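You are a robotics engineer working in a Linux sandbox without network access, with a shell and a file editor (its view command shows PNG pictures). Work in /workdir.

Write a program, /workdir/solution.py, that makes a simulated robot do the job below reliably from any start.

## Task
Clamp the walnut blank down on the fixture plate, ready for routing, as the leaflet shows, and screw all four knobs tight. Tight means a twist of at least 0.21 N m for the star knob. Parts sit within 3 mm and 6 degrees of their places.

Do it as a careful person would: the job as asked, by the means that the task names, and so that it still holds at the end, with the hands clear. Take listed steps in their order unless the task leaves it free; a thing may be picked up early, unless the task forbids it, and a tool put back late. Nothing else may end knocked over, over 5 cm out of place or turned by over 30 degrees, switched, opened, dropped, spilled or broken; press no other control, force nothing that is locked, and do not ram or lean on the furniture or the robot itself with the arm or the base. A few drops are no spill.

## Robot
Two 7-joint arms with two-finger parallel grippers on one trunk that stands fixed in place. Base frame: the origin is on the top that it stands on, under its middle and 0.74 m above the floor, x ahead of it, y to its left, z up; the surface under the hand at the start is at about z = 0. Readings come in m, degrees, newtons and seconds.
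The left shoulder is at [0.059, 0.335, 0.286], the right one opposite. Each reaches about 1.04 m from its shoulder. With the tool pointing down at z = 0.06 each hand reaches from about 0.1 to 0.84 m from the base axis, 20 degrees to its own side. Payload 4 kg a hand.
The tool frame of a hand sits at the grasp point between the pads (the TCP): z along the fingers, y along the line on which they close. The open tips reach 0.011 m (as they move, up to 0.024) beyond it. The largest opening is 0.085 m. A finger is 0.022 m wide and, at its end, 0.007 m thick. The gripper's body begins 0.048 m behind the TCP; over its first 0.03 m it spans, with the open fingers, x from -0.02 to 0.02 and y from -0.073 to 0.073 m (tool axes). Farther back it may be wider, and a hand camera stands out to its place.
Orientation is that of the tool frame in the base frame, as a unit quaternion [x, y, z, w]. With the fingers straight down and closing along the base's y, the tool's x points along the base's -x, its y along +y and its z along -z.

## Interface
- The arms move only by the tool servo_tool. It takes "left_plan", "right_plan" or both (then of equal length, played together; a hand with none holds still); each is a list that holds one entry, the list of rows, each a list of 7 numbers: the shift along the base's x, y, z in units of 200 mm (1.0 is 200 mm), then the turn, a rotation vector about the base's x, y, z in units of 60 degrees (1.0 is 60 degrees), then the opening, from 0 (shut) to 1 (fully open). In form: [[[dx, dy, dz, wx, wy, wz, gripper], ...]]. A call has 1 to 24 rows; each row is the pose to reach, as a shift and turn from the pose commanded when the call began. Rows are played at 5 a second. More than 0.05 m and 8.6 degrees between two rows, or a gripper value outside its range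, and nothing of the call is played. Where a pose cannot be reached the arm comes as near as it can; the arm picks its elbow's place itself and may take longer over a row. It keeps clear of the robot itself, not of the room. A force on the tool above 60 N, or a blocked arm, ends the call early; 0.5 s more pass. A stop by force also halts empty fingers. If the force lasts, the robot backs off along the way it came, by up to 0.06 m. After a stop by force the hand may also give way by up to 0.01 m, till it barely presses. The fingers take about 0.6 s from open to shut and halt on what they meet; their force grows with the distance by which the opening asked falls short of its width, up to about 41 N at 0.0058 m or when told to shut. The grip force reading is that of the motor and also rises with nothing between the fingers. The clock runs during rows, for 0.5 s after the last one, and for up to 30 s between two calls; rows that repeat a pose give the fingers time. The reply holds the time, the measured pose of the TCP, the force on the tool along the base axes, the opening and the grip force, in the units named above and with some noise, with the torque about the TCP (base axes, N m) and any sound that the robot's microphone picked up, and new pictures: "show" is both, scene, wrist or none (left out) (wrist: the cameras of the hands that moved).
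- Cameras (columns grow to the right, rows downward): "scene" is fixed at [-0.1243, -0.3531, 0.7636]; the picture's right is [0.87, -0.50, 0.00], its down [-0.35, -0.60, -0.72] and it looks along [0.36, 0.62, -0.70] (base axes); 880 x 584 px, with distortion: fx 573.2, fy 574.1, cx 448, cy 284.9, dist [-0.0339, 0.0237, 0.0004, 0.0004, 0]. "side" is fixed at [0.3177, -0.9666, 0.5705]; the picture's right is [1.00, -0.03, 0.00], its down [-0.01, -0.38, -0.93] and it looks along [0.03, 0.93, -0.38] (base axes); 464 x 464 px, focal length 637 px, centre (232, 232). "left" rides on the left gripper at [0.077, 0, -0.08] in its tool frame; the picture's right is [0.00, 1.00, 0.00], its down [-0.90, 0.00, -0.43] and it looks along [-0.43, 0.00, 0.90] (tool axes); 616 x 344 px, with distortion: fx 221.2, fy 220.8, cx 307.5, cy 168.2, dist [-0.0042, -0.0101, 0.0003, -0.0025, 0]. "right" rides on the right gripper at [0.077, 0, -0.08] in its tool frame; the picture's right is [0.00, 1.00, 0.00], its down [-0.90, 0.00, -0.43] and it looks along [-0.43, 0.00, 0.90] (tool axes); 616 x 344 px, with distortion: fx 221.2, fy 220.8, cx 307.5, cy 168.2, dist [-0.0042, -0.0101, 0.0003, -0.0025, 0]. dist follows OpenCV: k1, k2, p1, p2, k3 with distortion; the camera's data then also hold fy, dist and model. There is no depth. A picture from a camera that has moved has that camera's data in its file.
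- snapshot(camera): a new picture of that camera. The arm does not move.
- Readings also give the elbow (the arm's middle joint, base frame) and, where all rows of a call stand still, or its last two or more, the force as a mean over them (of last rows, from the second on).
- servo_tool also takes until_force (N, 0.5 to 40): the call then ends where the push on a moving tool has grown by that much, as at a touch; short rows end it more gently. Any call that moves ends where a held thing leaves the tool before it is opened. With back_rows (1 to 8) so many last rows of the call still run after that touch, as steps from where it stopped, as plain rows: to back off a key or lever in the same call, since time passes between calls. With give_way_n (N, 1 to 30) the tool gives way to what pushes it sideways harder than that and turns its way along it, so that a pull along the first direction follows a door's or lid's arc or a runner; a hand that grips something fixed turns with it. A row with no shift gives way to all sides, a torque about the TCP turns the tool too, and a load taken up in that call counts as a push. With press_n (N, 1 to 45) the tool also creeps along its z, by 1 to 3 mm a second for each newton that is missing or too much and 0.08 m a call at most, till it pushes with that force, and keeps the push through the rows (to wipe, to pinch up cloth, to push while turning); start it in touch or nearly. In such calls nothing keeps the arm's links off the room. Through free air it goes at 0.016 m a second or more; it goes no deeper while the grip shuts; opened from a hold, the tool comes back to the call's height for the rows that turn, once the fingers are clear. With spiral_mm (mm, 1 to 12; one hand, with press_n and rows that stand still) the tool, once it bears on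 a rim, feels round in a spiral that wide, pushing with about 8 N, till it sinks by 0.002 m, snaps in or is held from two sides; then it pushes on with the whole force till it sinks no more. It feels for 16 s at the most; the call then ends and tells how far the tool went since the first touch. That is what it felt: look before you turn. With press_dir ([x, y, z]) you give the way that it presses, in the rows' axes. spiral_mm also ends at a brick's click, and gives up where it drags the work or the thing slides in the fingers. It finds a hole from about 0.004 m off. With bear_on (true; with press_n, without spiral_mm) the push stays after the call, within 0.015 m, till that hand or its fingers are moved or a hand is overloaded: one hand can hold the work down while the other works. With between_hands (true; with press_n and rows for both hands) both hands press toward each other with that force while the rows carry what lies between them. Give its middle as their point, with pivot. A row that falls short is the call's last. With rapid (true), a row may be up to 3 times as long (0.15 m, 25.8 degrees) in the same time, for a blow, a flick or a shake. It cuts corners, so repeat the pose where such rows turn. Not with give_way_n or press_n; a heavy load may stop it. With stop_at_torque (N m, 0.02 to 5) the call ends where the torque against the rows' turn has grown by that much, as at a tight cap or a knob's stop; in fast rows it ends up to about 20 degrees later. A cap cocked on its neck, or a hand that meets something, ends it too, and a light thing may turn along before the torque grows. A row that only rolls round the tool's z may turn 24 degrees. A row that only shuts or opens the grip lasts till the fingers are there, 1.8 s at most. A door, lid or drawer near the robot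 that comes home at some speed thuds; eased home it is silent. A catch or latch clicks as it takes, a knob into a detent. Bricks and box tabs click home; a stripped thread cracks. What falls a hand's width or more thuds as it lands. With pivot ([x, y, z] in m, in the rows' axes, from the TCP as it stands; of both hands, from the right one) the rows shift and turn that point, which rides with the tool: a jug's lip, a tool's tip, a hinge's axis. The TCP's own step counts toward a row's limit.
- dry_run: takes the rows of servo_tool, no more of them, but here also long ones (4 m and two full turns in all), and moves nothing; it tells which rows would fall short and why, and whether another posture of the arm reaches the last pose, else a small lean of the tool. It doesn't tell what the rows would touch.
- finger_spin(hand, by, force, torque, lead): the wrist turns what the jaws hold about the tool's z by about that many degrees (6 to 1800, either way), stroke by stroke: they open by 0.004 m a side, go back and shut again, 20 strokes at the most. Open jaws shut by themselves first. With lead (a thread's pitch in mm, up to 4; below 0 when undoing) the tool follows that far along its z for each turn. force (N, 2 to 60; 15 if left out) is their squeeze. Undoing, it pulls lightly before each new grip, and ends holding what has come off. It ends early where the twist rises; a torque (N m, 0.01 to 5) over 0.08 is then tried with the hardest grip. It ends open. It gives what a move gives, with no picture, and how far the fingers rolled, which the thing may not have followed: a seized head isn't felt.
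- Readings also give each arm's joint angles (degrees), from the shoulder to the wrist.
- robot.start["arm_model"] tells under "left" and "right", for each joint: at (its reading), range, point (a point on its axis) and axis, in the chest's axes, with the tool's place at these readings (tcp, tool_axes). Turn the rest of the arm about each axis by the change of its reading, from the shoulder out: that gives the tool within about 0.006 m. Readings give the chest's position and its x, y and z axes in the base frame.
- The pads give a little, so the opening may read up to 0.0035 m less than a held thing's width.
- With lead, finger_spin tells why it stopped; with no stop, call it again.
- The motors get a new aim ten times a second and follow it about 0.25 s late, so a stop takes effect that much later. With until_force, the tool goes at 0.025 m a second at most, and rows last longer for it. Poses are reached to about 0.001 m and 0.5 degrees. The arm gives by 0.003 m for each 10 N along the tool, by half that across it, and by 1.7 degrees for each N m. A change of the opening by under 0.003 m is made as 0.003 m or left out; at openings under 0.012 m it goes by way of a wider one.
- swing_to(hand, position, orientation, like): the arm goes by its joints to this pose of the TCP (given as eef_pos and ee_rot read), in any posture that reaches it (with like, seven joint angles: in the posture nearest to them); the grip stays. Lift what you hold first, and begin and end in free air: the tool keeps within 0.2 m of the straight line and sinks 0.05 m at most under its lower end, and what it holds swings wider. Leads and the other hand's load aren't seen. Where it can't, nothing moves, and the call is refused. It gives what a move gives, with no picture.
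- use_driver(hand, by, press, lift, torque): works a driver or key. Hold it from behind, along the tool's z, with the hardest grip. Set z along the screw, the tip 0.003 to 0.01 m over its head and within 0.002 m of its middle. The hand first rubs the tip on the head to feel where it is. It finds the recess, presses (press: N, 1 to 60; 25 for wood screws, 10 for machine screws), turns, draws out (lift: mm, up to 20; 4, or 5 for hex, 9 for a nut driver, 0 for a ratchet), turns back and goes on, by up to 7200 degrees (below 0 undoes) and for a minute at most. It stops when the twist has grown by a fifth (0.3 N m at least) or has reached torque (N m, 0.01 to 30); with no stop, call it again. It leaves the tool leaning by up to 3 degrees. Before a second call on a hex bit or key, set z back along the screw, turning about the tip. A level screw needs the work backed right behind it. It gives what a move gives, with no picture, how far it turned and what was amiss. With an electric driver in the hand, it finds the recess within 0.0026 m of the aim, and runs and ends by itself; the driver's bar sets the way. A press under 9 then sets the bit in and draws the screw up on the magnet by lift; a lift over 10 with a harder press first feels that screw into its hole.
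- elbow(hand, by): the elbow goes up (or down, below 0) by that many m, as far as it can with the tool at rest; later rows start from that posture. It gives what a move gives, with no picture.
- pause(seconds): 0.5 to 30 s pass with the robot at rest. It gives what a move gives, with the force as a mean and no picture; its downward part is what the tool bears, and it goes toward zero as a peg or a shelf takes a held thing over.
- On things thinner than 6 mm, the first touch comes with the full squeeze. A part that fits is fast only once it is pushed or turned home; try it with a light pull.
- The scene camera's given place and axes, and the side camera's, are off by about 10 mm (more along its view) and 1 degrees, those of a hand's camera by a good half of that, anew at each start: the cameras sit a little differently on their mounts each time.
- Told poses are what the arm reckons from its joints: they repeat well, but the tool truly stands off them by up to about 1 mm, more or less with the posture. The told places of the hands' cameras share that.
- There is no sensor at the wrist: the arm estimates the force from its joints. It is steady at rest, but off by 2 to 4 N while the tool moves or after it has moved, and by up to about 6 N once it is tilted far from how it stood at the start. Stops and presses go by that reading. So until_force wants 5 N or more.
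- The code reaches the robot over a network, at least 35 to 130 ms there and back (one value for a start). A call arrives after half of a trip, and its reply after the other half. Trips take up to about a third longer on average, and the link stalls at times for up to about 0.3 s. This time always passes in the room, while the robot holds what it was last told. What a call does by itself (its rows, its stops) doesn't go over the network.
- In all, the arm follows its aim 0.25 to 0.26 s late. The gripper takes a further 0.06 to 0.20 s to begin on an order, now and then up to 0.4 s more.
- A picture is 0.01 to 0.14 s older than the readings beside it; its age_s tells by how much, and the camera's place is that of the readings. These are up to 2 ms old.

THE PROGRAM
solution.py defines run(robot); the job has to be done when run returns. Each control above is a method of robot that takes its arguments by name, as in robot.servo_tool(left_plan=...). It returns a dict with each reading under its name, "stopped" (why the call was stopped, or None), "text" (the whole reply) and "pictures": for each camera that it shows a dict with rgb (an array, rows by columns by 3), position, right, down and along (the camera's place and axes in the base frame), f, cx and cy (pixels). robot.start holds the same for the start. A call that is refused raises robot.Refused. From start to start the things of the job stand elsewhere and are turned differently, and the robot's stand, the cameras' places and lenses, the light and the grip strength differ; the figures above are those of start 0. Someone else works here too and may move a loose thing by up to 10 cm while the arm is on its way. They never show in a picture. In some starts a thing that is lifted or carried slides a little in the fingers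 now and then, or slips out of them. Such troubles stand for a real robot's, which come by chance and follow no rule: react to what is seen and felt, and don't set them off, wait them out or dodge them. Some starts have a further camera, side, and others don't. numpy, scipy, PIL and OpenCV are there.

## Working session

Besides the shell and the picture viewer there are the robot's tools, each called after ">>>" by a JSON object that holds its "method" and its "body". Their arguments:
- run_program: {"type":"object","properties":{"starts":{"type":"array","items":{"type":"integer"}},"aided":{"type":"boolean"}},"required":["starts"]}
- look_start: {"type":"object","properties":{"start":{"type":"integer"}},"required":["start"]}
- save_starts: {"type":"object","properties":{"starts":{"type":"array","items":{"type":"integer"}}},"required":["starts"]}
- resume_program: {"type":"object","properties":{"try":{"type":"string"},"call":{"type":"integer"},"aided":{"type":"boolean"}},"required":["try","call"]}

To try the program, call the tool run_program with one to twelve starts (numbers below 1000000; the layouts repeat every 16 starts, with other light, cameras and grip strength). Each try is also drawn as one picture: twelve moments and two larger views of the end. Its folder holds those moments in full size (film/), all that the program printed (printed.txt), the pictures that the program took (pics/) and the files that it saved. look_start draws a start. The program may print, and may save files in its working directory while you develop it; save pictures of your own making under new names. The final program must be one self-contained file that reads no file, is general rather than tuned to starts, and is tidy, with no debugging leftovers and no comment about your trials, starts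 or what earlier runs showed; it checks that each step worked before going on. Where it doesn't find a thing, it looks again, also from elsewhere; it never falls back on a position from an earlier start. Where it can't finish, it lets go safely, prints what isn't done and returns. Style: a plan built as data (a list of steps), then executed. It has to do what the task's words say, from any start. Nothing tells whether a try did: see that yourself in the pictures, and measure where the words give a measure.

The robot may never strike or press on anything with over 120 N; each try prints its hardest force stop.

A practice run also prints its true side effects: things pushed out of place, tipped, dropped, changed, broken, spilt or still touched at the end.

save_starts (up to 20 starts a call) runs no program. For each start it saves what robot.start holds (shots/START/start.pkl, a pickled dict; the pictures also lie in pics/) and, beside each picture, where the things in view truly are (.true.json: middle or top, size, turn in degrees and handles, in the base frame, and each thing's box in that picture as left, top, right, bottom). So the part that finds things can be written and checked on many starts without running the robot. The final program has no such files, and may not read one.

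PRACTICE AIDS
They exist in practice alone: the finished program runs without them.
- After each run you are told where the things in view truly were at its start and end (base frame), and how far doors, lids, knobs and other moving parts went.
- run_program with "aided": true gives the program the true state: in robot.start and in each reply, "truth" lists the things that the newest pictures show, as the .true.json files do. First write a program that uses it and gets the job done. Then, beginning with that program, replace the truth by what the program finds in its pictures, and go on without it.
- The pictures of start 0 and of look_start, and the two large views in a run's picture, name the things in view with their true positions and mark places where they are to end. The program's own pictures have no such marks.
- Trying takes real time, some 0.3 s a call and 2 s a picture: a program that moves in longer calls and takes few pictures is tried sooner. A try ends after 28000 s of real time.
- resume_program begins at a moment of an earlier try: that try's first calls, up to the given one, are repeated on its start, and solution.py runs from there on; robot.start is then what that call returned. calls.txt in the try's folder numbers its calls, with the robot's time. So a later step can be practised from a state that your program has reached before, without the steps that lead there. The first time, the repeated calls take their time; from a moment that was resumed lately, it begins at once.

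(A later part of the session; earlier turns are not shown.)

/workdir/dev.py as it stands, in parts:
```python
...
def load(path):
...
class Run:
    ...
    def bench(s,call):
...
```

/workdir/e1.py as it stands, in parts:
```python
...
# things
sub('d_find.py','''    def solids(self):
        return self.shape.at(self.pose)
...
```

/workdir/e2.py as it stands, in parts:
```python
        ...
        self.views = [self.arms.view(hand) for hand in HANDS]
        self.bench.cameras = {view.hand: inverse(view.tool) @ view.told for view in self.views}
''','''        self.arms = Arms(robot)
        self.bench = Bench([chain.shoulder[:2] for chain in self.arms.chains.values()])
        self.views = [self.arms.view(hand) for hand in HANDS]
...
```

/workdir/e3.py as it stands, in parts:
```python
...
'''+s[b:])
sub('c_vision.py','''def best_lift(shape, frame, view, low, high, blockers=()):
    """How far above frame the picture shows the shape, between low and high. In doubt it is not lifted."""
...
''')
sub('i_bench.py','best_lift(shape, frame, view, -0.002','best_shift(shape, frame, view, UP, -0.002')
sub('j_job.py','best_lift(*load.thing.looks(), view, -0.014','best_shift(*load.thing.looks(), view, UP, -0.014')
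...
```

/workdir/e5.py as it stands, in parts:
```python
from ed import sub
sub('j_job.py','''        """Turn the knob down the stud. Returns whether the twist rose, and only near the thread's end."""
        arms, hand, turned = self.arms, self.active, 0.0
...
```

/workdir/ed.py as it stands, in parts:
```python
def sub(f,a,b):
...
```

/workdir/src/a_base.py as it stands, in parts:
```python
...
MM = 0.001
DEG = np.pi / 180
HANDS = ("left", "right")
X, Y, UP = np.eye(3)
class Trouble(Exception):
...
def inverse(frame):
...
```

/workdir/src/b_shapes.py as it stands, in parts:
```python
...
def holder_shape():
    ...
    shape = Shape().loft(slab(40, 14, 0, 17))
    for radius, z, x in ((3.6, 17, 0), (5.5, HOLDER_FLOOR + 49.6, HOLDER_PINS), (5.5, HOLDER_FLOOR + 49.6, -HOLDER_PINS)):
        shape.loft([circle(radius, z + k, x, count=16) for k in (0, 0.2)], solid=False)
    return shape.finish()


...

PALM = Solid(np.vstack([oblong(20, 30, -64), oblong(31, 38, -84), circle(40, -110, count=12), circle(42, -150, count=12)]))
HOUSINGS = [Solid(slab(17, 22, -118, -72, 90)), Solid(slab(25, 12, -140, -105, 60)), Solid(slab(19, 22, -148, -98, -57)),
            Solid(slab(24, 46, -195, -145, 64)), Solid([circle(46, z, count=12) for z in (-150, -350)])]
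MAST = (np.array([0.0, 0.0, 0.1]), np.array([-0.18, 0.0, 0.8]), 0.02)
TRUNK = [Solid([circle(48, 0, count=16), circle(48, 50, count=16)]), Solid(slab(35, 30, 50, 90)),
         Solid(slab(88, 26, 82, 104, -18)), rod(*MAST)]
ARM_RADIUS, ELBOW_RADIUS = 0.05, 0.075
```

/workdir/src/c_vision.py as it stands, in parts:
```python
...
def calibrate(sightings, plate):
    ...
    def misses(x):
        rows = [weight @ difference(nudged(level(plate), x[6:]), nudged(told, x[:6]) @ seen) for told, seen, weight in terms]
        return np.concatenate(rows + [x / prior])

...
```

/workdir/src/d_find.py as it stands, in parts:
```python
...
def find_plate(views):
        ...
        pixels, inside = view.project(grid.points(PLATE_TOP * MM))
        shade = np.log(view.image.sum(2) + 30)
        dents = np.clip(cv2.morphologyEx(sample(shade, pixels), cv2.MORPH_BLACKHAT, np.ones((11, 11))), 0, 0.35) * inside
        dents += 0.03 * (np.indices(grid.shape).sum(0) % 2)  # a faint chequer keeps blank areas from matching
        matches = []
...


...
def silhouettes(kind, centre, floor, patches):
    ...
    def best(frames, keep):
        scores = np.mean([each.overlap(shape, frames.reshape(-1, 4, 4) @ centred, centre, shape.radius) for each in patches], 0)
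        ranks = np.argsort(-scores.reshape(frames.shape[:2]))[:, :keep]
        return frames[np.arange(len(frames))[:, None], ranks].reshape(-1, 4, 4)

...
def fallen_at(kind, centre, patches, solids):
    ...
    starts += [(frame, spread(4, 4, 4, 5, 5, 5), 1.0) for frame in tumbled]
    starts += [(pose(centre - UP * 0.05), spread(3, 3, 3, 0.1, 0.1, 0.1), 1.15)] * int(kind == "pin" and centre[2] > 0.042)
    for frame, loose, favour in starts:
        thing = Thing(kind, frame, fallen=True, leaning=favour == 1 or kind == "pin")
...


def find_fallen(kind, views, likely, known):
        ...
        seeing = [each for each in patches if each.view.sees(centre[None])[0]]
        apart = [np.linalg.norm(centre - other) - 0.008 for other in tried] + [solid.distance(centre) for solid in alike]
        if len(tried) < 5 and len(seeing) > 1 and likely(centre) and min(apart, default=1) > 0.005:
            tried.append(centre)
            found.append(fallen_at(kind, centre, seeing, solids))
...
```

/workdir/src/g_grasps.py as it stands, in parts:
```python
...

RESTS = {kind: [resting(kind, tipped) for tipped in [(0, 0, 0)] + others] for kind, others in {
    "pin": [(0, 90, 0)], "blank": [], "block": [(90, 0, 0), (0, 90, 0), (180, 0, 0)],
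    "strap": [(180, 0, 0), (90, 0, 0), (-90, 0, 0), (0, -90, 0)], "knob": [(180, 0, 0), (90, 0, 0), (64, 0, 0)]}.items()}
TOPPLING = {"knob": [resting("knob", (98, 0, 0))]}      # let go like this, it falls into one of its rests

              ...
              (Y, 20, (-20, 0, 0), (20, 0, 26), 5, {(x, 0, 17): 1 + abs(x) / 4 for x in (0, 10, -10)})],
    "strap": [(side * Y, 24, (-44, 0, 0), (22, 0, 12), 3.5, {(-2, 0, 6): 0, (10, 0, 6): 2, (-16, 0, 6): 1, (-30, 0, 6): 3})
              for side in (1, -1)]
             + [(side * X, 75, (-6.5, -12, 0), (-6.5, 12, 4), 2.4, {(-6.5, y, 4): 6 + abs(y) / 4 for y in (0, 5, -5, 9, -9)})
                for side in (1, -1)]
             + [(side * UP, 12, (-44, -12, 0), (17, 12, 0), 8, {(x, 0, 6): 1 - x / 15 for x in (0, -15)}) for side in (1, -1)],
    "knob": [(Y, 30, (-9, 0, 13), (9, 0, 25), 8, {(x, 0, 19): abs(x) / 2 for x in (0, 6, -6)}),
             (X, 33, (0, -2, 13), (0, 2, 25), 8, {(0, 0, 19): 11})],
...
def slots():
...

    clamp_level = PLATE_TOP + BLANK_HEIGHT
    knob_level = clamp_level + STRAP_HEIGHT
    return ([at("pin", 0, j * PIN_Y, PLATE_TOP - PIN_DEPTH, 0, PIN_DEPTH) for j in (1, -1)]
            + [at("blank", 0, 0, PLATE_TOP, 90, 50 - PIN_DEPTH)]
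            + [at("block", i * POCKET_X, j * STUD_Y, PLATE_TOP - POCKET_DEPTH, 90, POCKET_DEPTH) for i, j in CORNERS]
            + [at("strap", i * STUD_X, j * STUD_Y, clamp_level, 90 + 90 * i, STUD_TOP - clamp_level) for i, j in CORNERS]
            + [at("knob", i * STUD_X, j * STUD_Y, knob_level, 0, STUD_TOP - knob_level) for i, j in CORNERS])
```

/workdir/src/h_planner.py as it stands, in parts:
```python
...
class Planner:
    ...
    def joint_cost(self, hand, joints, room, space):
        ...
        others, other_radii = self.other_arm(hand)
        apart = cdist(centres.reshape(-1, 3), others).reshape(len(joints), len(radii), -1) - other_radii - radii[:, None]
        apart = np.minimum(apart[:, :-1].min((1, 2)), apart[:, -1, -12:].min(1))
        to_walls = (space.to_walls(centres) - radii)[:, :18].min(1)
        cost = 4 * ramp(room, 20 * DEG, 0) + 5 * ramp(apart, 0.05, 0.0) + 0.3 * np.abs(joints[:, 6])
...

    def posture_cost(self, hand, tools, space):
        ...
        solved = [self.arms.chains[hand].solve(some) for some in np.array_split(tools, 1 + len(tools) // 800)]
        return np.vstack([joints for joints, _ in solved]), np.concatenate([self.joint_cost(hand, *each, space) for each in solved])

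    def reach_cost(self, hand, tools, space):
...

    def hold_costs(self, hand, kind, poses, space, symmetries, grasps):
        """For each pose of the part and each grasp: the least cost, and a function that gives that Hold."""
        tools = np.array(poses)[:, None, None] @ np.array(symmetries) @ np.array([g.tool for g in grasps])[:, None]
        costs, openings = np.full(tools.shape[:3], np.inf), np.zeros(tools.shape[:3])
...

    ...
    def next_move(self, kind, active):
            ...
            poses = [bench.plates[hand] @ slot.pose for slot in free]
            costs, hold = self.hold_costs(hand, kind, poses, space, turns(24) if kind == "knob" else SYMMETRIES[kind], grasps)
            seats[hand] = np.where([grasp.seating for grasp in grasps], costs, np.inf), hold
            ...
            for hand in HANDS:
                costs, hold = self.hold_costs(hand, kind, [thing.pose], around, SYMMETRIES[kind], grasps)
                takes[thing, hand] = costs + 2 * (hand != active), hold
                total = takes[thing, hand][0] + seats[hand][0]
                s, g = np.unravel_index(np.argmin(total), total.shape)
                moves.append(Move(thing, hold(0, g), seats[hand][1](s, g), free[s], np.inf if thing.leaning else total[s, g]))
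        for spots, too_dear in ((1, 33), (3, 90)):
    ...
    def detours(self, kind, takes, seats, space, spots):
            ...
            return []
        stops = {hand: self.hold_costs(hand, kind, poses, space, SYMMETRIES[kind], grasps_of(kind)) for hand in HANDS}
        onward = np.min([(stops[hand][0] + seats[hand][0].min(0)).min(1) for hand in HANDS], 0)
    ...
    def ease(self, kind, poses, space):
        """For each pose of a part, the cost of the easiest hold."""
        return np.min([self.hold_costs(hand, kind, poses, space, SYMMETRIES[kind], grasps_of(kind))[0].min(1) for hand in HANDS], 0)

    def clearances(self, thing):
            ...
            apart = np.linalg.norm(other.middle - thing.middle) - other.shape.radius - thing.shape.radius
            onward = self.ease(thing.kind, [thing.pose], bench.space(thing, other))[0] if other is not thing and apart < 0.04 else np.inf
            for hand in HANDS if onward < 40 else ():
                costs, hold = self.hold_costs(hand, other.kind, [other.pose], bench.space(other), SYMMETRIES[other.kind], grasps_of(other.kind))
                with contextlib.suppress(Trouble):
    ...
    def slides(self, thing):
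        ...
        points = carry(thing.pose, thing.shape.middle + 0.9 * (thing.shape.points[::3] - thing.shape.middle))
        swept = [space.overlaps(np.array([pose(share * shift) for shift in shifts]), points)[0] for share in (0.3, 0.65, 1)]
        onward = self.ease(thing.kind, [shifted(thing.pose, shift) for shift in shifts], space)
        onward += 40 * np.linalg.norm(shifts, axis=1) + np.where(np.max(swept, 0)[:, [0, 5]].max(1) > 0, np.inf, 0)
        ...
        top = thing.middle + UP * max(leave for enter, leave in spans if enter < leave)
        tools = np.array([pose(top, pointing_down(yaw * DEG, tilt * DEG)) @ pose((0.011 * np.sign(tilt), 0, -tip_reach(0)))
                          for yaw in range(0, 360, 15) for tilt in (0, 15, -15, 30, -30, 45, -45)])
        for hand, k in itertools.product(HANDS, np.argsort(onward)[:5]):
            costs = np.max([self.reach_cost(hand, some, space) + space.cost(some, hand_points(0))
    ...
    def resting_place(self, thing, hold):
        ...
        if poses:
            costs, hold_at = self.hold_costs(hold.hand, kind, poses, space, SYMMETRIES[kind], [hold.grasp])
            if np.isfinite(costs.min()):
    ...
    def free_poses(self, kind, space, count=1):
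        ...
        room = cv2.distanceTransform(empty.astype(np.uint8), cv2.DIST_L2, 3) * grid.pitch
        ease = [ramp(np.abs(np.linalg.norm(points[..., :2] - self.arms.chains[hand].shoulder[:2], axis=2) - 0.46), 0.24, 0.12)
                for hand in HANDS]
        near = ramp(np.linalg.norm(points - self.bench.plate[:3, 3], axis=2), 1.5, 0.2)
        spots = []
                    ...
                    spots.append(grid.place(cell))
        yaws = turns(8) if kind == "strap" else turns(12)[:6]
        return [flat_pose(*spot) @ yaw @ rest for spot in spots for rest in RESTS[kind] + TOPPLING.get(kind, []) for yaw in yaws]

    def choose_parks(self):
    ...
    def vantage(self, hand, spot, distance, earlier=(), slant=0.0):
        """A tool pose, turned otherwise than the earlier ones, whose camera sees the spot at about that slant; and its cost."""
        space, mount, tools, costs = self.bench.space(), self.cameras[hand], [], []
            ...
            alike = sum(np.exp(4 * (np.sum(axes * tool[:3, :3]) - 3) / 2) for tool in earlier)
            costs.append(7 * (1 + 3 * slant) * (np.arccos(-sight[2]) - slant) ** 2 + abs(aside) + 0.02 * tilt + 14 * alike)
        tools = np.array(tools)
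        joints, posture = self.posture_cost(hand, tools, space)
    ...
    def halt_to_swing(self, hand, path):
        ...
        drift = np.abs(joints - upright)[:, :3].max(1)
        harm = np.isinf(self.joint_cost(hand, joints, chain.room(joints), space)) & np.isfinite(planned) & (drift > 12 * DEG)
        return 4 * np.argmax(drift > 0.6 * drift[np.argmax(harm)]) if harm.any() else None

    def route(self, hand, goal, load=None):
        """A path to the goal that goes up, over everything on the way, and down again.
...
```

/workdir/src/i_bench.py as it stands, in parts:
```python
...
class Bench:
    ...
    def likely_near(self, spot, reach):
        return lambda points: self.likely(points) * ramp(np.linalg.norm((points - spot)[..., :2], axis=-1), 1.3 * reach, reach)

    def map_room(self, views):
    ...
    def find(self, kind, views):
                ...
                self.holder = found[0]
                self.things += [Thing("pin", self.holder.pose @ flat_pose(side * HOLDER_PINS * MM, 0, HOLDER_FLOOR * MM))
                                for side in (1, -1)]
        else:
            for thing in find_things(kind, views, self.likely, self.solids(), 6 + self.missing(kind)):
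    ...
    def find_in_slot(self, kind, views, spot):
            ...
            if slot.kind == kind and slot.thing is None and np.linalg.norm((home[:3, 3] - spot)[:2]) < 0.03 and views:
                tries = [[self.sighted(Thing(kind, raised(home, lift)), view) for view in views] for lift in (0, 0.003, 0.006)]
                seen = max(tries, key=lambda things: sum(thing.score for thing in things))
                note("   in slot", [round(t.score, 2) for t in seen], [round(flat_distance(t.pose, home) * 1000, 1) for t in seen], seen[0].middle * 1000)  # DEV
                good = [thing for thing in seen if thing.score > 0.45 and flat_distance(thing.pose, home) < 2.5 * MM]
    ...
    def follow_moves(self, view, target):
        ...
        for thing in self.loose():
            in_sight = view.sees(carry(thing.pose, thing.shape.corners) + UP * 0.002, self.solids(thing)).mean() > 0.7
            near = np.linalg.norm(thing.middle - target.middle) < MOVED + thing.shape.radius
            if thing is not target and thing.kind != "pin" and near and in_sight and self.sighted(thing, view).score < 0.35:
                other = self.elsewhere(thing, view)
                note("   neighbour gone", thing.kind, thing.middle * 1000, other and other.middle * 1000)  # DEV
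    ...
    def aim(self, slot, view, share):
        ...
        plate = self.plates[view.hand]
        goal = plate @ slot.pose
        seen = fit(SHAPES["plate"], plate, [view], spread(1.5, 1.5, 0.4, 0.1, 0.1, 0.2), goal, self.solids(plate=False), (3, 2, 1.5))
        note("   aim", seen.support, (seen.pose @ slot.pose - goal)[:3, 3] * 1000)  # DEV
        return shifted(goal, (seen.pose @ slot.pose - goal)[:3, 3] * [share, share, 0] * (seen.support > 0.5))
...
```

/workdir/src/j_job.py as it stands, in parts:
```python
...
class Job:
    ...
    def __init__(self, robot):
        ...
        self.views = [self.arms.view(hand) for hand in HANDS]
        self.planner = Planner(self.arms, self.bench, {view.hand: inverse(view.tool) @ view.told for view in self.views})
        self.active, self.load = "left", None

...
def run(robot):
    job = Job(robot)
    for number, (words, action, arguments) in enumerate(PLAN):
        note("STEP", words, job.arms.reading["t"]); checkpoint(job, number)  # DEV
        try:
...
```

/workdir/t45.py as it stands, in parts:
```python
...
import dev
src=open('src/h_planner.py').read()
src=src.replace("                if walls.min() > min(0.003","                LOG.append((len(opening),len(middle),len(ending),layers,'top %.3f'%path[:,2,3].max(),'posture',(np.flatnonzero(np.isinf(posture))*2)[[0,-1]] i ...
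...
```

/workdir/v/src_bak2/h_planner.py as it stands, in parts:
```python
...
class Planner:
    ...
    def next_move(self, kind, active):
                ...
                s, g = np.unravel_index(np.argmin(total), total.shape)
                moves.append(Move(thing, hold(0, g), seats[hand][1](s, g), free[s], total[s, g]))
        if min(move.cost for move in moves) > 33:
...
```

```bash
cd /workdir; cp -r src v/src_bak4; python3 - <<'E'
from ed import sub
sub('b_shapes.py','''    for radius, z, x in ((3.6, 17, 0), (5.5, HOLDER_FLOOR + 49.6, HOLDER_PINS), (5.5, HOLDER_FLOOR + 49.6, -HOLDER_PINS)):
''','''    for radius, z, x in [(3.6, 17, 0)] + [(5.5, HOLDER_FLOOR + 49.6, side * HOLDER_PINS) for side in (1, -1)]:
''')
sub('b_shapes.py','''PALM = Solid(np.vstack([oblong(20, 30, -64), oblong(31, 38, -84), circle(40, -110, count=12), circle(42, -150, count=12)]))
HOUSINGS = [Solid(slab(17, 22, -118, -72, 90)), Solid(slab(25, 12, -140, -105, 60)), Solid(slab(19, 22, -148, -98, -57)),
            Solid(slab(24, 46, -195, -145, 64)), Solid([circle(46, z, count=12) for z in (-150, -350)])]
''','''PALM = Solid(np.vstack([oblong(20, 30, -64), oblong(31, 38, -84),
                        circle(40, -110, count=12), circle(42, -150, count=12)]))
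HOUSINGS = [Solid(slab(17, 22, -118, -72, 90)), Solid(slab(25, 12, -140, -105, 60)),
            Solid(slab(19, 22, -148, -98, -57)), Solid(slab(24, 46, -195, -145, 64)),
            Solid([circle(46, z, count=12) for z in (-150, -350)])]
''')
sub('c_vision.py','''        rows = [weight @ difference(nudged(level(plate), x[6:]), nudged(told, x[:6]) @ seen) for told, seen, weight in terms]
''','''        guess = nudged(level(plate), x[6:])
        rows = [weight @ difference(guess, nudged(told, x[:6]) @ seen) for told, seen, weight in terms]
''')
sub('d_find.py','''        shade = np.log(view.image.sum(2) + 30)
        dents = np.clip(cv2.morphologyEx(sample(shade, pixels), cv2.MORPH_BLACKHAT, np.ones((11, 11))), 0, 0.35) * inside
''','''        shade = sample(np.log(view.image.sum(2) + 30), pixels)
        dents = np.clip(cv2.morphologyEx(shade, cv2.MORPH_BLACKHAT, np.ones((11, 11))), 0, 0.35) * inside
''')
sub('d_find.py','''        scores = np.mean([each.overlap(shape, frames.reshape(-1, 4, 4) @ centred, centre, shape.radius) for each in patches], 0)
''','''        poses = frames.reshape(-1, 4, 4) @ centred
        scores = np.mean([each.overlap(shape, poses, centre, shape.radius) for each in patches], 0)
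''')
sub('d_find.py','''    starts += [(pose(centre - UP * 0.05), spread(3, 3, 3, 0.1, 0.1, 0.1), 1.15)] * int(kind == "pin" and centre[2] > 0.042)
''','''    if kind == "pin" and centre[2] > 0.042:     # the end of a standing pin
        starts.append((pose(centre - UP * 0.05), spread(3, 3, 3, 0.1, 0.1, 0.1), 1.15))
''')
sub('d_find.py','''        apart = [np.linalg.norm(centre - other) - 0.008 for other in tried] + [solid.distance(centre) for solid in alike]
''','''        apart = [np.linalg.norm(centre - other) - 0.008 for other in tried]
        apart += [solid.distance(centre) for solid in alike]
''')
sub('g_grasps.py','''RESTS = {kind: [resting(kind, tipped) for tipped in [(0, 0, 0)] + others] for kind, others in {
    "pin": [(0, 90, 0)], "blank": [], "block": [(90, 0, 0), (0, 90, 0), (180, 0, 0)],
    "strap": [(180, 0, 0), (90, 0, 0), (-90, 0, 0), (0, -90, 0)], "knob": [(180, 0, 0), (90, 0, 0), (64, 0, 0)]}.items()}
''','''TIPPED = {"pin": [(0, 90, 0)], "blank": [], "block": [(90, 0, 0), (0, 90, 0), (180, 0, 0)],
          "strap": [(180, 0, 0), (90, 0, 0), (-90, 0, 0), (0, -90, 0)], "knob": [(180, 0, 0), (90, 0, 0), (64, 0, 0)]}
RESTS = {kind: [resting(kind, tipped) for tipped in [(0, 0, 0)] + others] for kind, others in TIPPED.items()}
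''')
sub('g_grasps.py','''    "strap": [(side * Y, 24, (-44, 0, 0), (22, 0, 12), 3.5, {(-2, 0, 6): 0, (10, 0, 6): 2, (-16, 0, 6): 1, (-30, 0, 6): 3})
              for side in (1, -1)]
             + [(side * X, 75, (-6.5, -12, 0), (-6.5, 12, 4), 2.4, {(-6.5, y, 4): 6 + abs(y) / 4 for y in (0, 5, -5, 9, -9)})
                for side in (1, -1)]
             + [(side * UP, 12, (-44, -12, 0), (17, 12, 0), 8, {(x, 0, 6): 1 - x / 15 for x in (0, -15)}) for side in (1, -1)],
''','''    "strap": [(side * closing, *pinch) for closing, *pinch in [
        (Y, 24, (-44, 0, 0), (22, 0, 12), 3.5, {(-2, 0, 6): 0, (10, 0, 6): 2, (-16, 0, 6): 1, (-30, 0, 6): 3}),
        (X, 75, (-6.5, -12, 0), (-6.5, 12, 4), 2.4, {(-6.5, y, 4): 6 + abs(y) / 4 for y in (0, 5, -5, 9, -9)}),
        (UP, 12, (-44, -12, 0), (17, 12, 0), 8, {(0, 0, 6): 1, (-15, 0, 6): 2})] for side in (1, -1)],
''')
sub('g_grasps.py','''    clamp_level = PLATE_TOP + BLANK_HEIGHT
    knob_level = clamp_level + STRAP_HEIGHT
''','''    strap_z = PLATE_TOP + BLANK_HEIGHT
    knob_z = strap_z + STRAP_HEIGHT
''')
sub('g_grasps.py','''clamp_level, 90 + 90 * i, STUD_TOP - clamp_level)''','''strap_z, 90 + 90 * i, STUD_TOP - strap_z)''')
sub('g_grasps.py','''knob_level, 0, STUD_TOP - knob_level)''','''knob_z, 0, STUD_TOP - knob_z)''')
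sub('h_planner.py','''        apart = cdist(centres.reshape(-1, 3), others).reshape(len(joints), len(radii), -1) - other_radii - radii[:, None]
''','''        apart = cdist(centres.reshape(-1, 3), others).reshape(len(joints), len(radii), -1)
        apart -= other_radii + radii[:, None]
''')
sub('h_planner.py','''        return np.vstack([joints for joints, _ in solved]), np.concatenate([self.joint_cost(hand, *each, space) for each in solved])
''','''        costs = [self.joint_cost(hand, joints, room, space) for joints, room in solved]
        return np.vstack([joints for joints, _ in solved]), np.concatenate(costs)
''')
sub('h_planner.py','''    def hold_costs(self, hand, kind, poses, space, symmetries, grasps):
        """For each pose of the part and each grasp: the least cost, and a function that gives that Hold."""
''','''    def hold_costs(self, hand, kind, poses, space, symmetries=None, grasps=None):
        """For each pose of the part and each grasp: the least cost, and a function that gives that Hold."""
        symmetries, grasps = symmetries or SYMMETRIES[kind], grasps or grasps_of(kind)
''')
sub('h_planner.py','''poses, space, turns(24) if kind == "knob" else SYMMETRIES[kind], grasps)''','''poses, space, turns(24) if kind == "knob" else None)''')
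sub('h_planner.py','''[thing.pose], around, SYMMETRIES[kind], grasps)''','''[thing.pose], around)''')
sub('h_planner.py','''                total = takes[thing, hand][0] + seats[hand][0]
''','''                total = takes[thing, hand][0] + seats[hand][0] + (np.inf if thing.leaning else 0)
''')
sub('h_planner.py','''free[s], np.inf if thing.leaning else total[s, g]))''','''free[s], total[s, g]))''')
sub('h_planner.py','''self.hold_costs(hand, kind, poses, space, SYMMETRIES[kind], grasps_of(kind)) for hand''','''self.hold_costs(hand, kind, poses, space) for hand''')
sub('h_planner.py','''self.hold_costs(hand, kind, poses, space, SYMMETRIES[kind], grasps_of(kind))[0].min(1)''','''self.hold_costs(hand, kind, poses, space)[0].min(1)''')
sub('h_planner.py','''            onward = self.ease(thing.kind, [thing.pose], bench.space(thing, other))[0] if other is not thing and apart < 0.04 else np.inf
''','''            if other is thing or apart > 0.04:
                continue
            onward = self.ease(thing.kind, [thing.pose], bench.space(thing, other))[0]
''')
sub('h_planner.py''','''bench.space(other), SYMMETRIES[other.kind], grasps_of(other.kind))''','''bench.space(other))''')
sub('h_planner.py','''        swept = [space.overlaps(np.array([pose(share * shift) for shift in shifts]), points)[0] for share in (0.3, 0.65, 1)]
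''','''        swept = [space.overlaps(np.array([pose(shift) for shift in share * shifts]), points)[0]
                 for share in (0.3, 0.65, 1)]
''')
sub('h_planner.py','''        tools = np.array([pose(top, pointing_down(yaw * DEG, tilt * DEG)) @ pose((0.011 * np.sign(tilt), 0, -tip_reach(0)))
                          for yaw in range(0, 360, 15) for tilt in (0, 15, -15, 30, -30, 45, -45)])
''','''        tools = np.array([pose(top, pointing_down(yaw, tilt)) @ pose((0.011 * np.sign(tilt), 0, -tip_reach(0)))
                          for yaw in np.arange(0, 360, 15) * DEG for tilt in np.arange(-45, 46, 15) * DEG])
''')
sub('h_planner.py','''poses, space, SYMMETRIES[kind], [hold.grasp])''','''poses, space, grasps=[hold.grasp])''')
sub('h_planner.py','''        ease = [ramp(np.abs(np.linalg.norm(points[..., :2] - self.arms.chains[hand].shoulder[:2], axis=2) - 0.46), 0.24, 0.12)
                for hand in HANDS]
''','''        ease = [ramp(np.abs(np.linalg.norm((points - chain.shoulder)[..., :2], axis=2) - 0.46), 0.24, 0.12)
                for chain in self.arms.chains.values()]
''')
sub('h_planner.py','''        yaws = turns(8) if kind == "strap" else turns(12)[:6]
        return [flat_pose(*spot) @ yaw @ rest for spot in spots for rest in RESTS[kind] + TOPPLING.get(kind, []) for yaw in yaws]
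''','''        rests, yaws = RESTS[kind] + TOPPLING.get(kind, []), turns(8) if kind == "strap" else turns(12)[:6]
        return [flat_pose(*spot) @ yaw @ rest for spot in spots for rest in rests for yaw in yaws]
''')
sub('h_planner.py','''"""A tool pose, turned otherwise than the earlier ones, whose camera sees the spot at about that slant; and its cost."""''','''"""A tool pose unlike the earlier ones, whose camera sees the spot at about that slant; and its cost."""''')
sub('h_planner.py','''            costs.append(7 * (1 + 3 * slant) * (np.arccos(-sight[2]) - slant) ** 2 + abs(aside) + 0.02 * tilt + 14 * alike)
''','''            askew = (1 + 3 * slant) * (np.arccos(-sight[2]) - slant) ** 2
            costs.append(7 * askew + abs(aside) + 0.02 * tilt + 14 * alike)
''')
sub('h_planner.py','''        harm = np.isinf(self.joint_cost(hand, joints, chain.room(joints), space)) & np.isfinite(planned) & (drift > 12 * DEG)
''','''        drifted = self.joint_cost(hand, joints, chain.room(joints), space)
        harm = np.isinf(drifted) & np.isfinite(planned) & (drift > 12 * DEG)
''')
s=open('src/h_planner.py').read();i=s.index('    def route(self')
s=s[:i]+'''    def sweeps(self, hand, goal):
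        """Several ways for the joints to take the tool to the goal, each as a row of tool poses."""
        chain, start = self.arms.chains[hand], self.arms.tool(hand)
        first, last, out, back = chain.solve([start, goal, self.stood_off(start), self.stood_off(goal)])[0]
        for joints, like in ((first, self.arms.joints(hand)), (out, first), (back, last)):
            joints[6] = like[6] + wrap(joints[6] - like[6])
        middles = [[]] + [[drawn_in + joints * [1, 0, 0, 0, 0, 0, 1] for joints in (first, last)]
                          for drawn_in in np.radians([[0, 10, 0, 105, 0, 65, 0], [0, -3, 0, 118, 0, 65, 0]])]
        for opening, middle, ending in itertools.product(([first], [first, out]), middles, ([last], [back, last])):
            way = opening + middle + ending
            legs = [np.linspace(a, b, 2 + int(np.abs(b - a).max() / (1.5 * DEG))) for a, b in zip(way, way[1:])]
            tools = chain.forward(np.vstack(legs))[0]
            tools[:, 2, 3] = np.linspace(start[2, 3], goal[2, 3], len(tools))
            tools[0], tools[-1] = start, goal
            yield tools

    def arched(self, hand, tools, points, space):
        """The cost and the poses of that way when it is raised over everything, by the widest margin that will do."""
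        depths, lows, _ = space.overlaps(tools, points)
        heights = tools[:, 2, 3]
        along = np.r_[0, np.cumsum(np.linalg.norm(np.diff(tools[:, :2, 3], axis=0), axis=1))]
        close = np.abs(along - along[:, None]) < 0.04
        for layers, penalty in (([4, 6], 0), ([2, 5], 3), ([1], 10)):
            needed = heights + np.maximum(np.maximum(depths[:, layers].max(1), 0.018 - lows) + 0.022, 0)
            if needed.max() > 0.45:
                continue
            needed = np.maximum(heights, np.where(close & (needed > heights), needed, 0).max(1))
            path = tools.copy()
            path[:, 2, 3] = np.minimum(np.maximum.accumulate(needed), np.maximum.accumulate(needed[::-1])[::-1])
            walls = space.overlaps(path, points)[2]
            posture = self.posture_cost(hand, path[2:-2:2], space)[1] if len(path) > 4 else np.zeros(1)
            posture = posture[np.argmax(np.isfinite(posture[:8])):]     # an awkward start has to be left somehow
            cost = (penalty + posture.max() + 8 * ramp(walls.min(), min(0.03, walls[0], walls[-1]) - MM, -MM)
                    + 10 * path[:, 2, 3].max() + 0.02 * len(path))
            if walls.min() > min(0.003, walls[0] - MM) and cost < np.inf:
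                return cost, list(path)
        return np.inf, []

    def route(self, hand, goal, load=None):
        """A path to the goal that goes up, over everything on the way, and down again.

        It comes in two parts, of which the second, mostly empty, runs close to the clutter.
        """
        space, points = self.bench.space(load and load.thing), self.moving_points(hand, load)
        ways = [self.arched(hand, tools, points, space) for tools in self.sweeps(hand, goal)]
        _, path = min(ways, key=lambda way: way[0])
        if not path:
            self.avoid(hand, goal, 20)
            raise Trouble(f"the {hand} arm has no clear way")
        path = spaced([self.arms.tool(hand)] + path + [goal], 0.004, 1.5 * DEG)
        free = 1 + np.flatnonzero(space.overlaps(np.array(path), points)[0][:, 5] < 0).max(initial=0)
        return path[:free], path[free:]
'''
open('src/h_planner.py','w').write(s)
sub('i_bench.py','''        return lambda points: self.likely(points) * ramp(np.linalg.norm((points - spot)[..., :2], axis=-1), 1.3 * reach, reach)
''','''        def likely(points):
            return self.likely(points) * ramp(np.linalg.norm((points - spot)[..., :2], axis=-1), 1.3 * reach, reach)

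        return likely
''')
sub('i_bench.py','''                self.things += [Thing("pin", self.holder.pose @ flat_pose(side * HOLDER_PINS * MM, 0, HOLDER_FLOOR * MM))
                                for side in (1, -1)]
''','''                for x in (HOLDER_PINS, -HOLDER_PINS):
                    self.things.append(Thing("pin", self.holder.pose @ flat_pose(x * MM, 0, HOLDER_FLOOR * MM)))
''')
sub('i_bench.py','''                tries = [[self.sighted(Thing(kind, raised(home, lift)), view) for view in views] for lift in (0, 0.003, 0.006)]
''','''                tries = [[self.sighted(Thing(kind, raised(home, lift)), view) for view in views]
                         for lift in (0, 0.003, 0.006)]
''')
sub('i_bench.py','''            in_sight = view.sees(carry(thing.pose, thing.shape.corners) + UP * 0.002, self.solids(thing)).mean() > 0.7
            near = np.linalg.norm(thing.middle - target.middle) < MOVED + thing.shape.radius
            if thing is not target and thing.kind != "pin" and near and in_sight and self.sighted(thing, view).score < 0.35:
''','''            if thing is target or thing.kind == "pin":
                continue
            in_sight = view.sees(carry(thing.pose, thing.shape.corners) + UP * 0.002, self.solids(thing)).mean() > 0.7
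            near = np.linalg.norm(thing.middle - target.middle) < MOVED + thing.shape.radius
            if near and in_sight and self.sighted(thing, view).score < 0.35:
''')
sub('i_bench.py','''        goal = plate @ slot.pose
        seen = fit(SHAPES["plate"], plate, [view], spread(1.5, 1.5, 0.4, 0.1, 0.1, 0.2), goal, self.solids(plate=False), (3, 2, 1.5))
''','''        goal, blockers = plate @ slot.pose, self.solids(plate=False)
        seen = fit(SHAPES["plate"], plate, [view], spread(1.5, 1.5, 0.4, 0.1, 0.1, 0.2), goal, blockers, (3, 2, 1.5))
''')
sub('j_job.py','''        self.planner = Planner(self.arms, self.bench, {view.hand: inverse(view.tool) @ view.told for view in self.views})
''','''        cameras = {view.hand: inverse(view.tool) @ view.told for view in self.views}
        self.planner = Planner(self.arms, self.bench, cameras)
''')
sub('j_job.py','''    for number, (words, action, arguments) in enumerate(PLAN):
        note("STEP", words, job''','''    for number, (_, action, arguments) in enumerate(PLAN):
        note("STEP", _, job''')
E
grep -n '' src/[a-y]_*.py | grep -v '# DEV$' | awk -F: '{l=$0; sub(/^[^:]*:[^:]*:/,"",l); if (length(l)>120) print $1":"$2":"l}' | sed 's#src/##'; python3 build.py; (OMP_NUM_THREADS=1 python3 t8.py 10 > v/o1.txt 2>&1 & OMP_NUM_THREADS=1 python3 t8.py 11 > v/o2.txt 2>&1; wait); cat v/o1.txt v/o2.txt | sed 's/v[0-9]* //g'
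```

```text
2382 lines
10 | pin R1 R3/15° | blank R4 | block R1 L2 R7 L14/38° | strap L3 R10/15° R21w slideR23/30°[-43.  25.] R8/15° | knob L2 L10 L15>/15°^30 L0 L18>/30° L0 rows 670 99s 224MB
11 | pin R0 R2 | blank R2 | block R1 R2 L6/15° L8/30° | strap L2 R8/15° R6/15° L19/30° | knob L0 L0 R23>/30° R0 L26>/45°^22 R2 rows 796 87s 223MB
```

```bash
cd /workdir && ls && ls src runs && wc -l src/*.py && cat build.py
```

```text
all8.sh
build.py
cal.pkl
dev.py
e1.py
e2.py
e3.py
e4.py
e5.py
ed.py
ev.pkl
geo0.py
geo1.py
geo2.py
geo3.py
mkprobe.py
mkresume.py
mont.py
notes.py
p_drop.py
p_inject.py
p_knob.py
p_short.py
p_torque.py
p_touch.py
pics
runs
shots
solution.py
src
start0
t1.py
t10.py
t11.py
t12.py
t13.py
t14.py
t15.py
t16.py
t17.py
t18.py
t19.py
t2.py
t20.py
t21.py
t22.py
t23.py
t24.py
t25.py
t26.py
t27.py
t28.py
t29.py
t3.py
t30.py
t31.py
t32.py
t33.py
t34.py
t35.py
t36.py
t37.py
t38.py
t39.py
t4.py
t40.py
t41.py
t42.py
t43.py
t44.py
t45.py
t46.py
t5.py
t6.py
t7.py
t8.py
t9.py
tr.py
tt.py
v
vv.py
x1.pkl
x2.pkl
runs:
002_start9
003_start0
004_start0
005_start0
006_start8
007_start17
007_start21
007_start26
007_start30
009_start1
009_start9
010_start1
010_start9
011_start1
012_start1
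012_start3
013_start1
014_start1
015_start100
015_start101
015_start102
015_start103
015_start104
015_start106
015_start107
015_start109
015_start110
015_start96
015_start98
015_start99
016_start104
016_start107
016_start110
016_start99
017_start107
018_start107
019_start112
019_start113
019_start114
019_start116
019_start117
019_start118
019_start119
019_start121
019_start122
019_start123
019_start124
019_start125
020_start119
021_start119
022_start129
022_start130
022_start132
022_start135
022_start141
023_start138
023_start145
023_start146
023_start147
024_start146
024_start148
024_start149
024_start151
025_start150
025_start154
025_start158
025_start159
026_start161
026_start165
026_start171
026_start173
027_start176
027_start178
027_start179
027_start180
027_start187

src:
a_base.py
b_shapes.py
c_vision.py
d_find.py
e_room.py
f_arms.py
g_grasps.py
h_planner.py
i_bench.py
j_job.py
z_dev.py
   177 src/a_base.py
   236 src/b_shapes.py
   238 src/c_vision.py
   332 src/d_find.py
   123 src/e_room.py
   118 src/f_arms.py
   134 src/g_grasps.py
   342 src/h_planner.py
   181 src/i_bench.py
   451 src/j_job.py
    50 src/z_dev.py
  2382 total
import glob,sys
dev='final' not in sys.argv
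s=''.join(open(f).read() for f in sorted(glob.glob('/workdir/src/[a-y]_*.py')))
if dev: s+=open('/workdir/src/z_dev.py').read()
else: s=''.join(l for l in s.splitlines(True) if not l.rstrip().endswith('# DEV'))
compile(s,'solution.py','exec');open('/workdir/solution.py','w').write(s);print(len(s.splitlines()),'lines')
```

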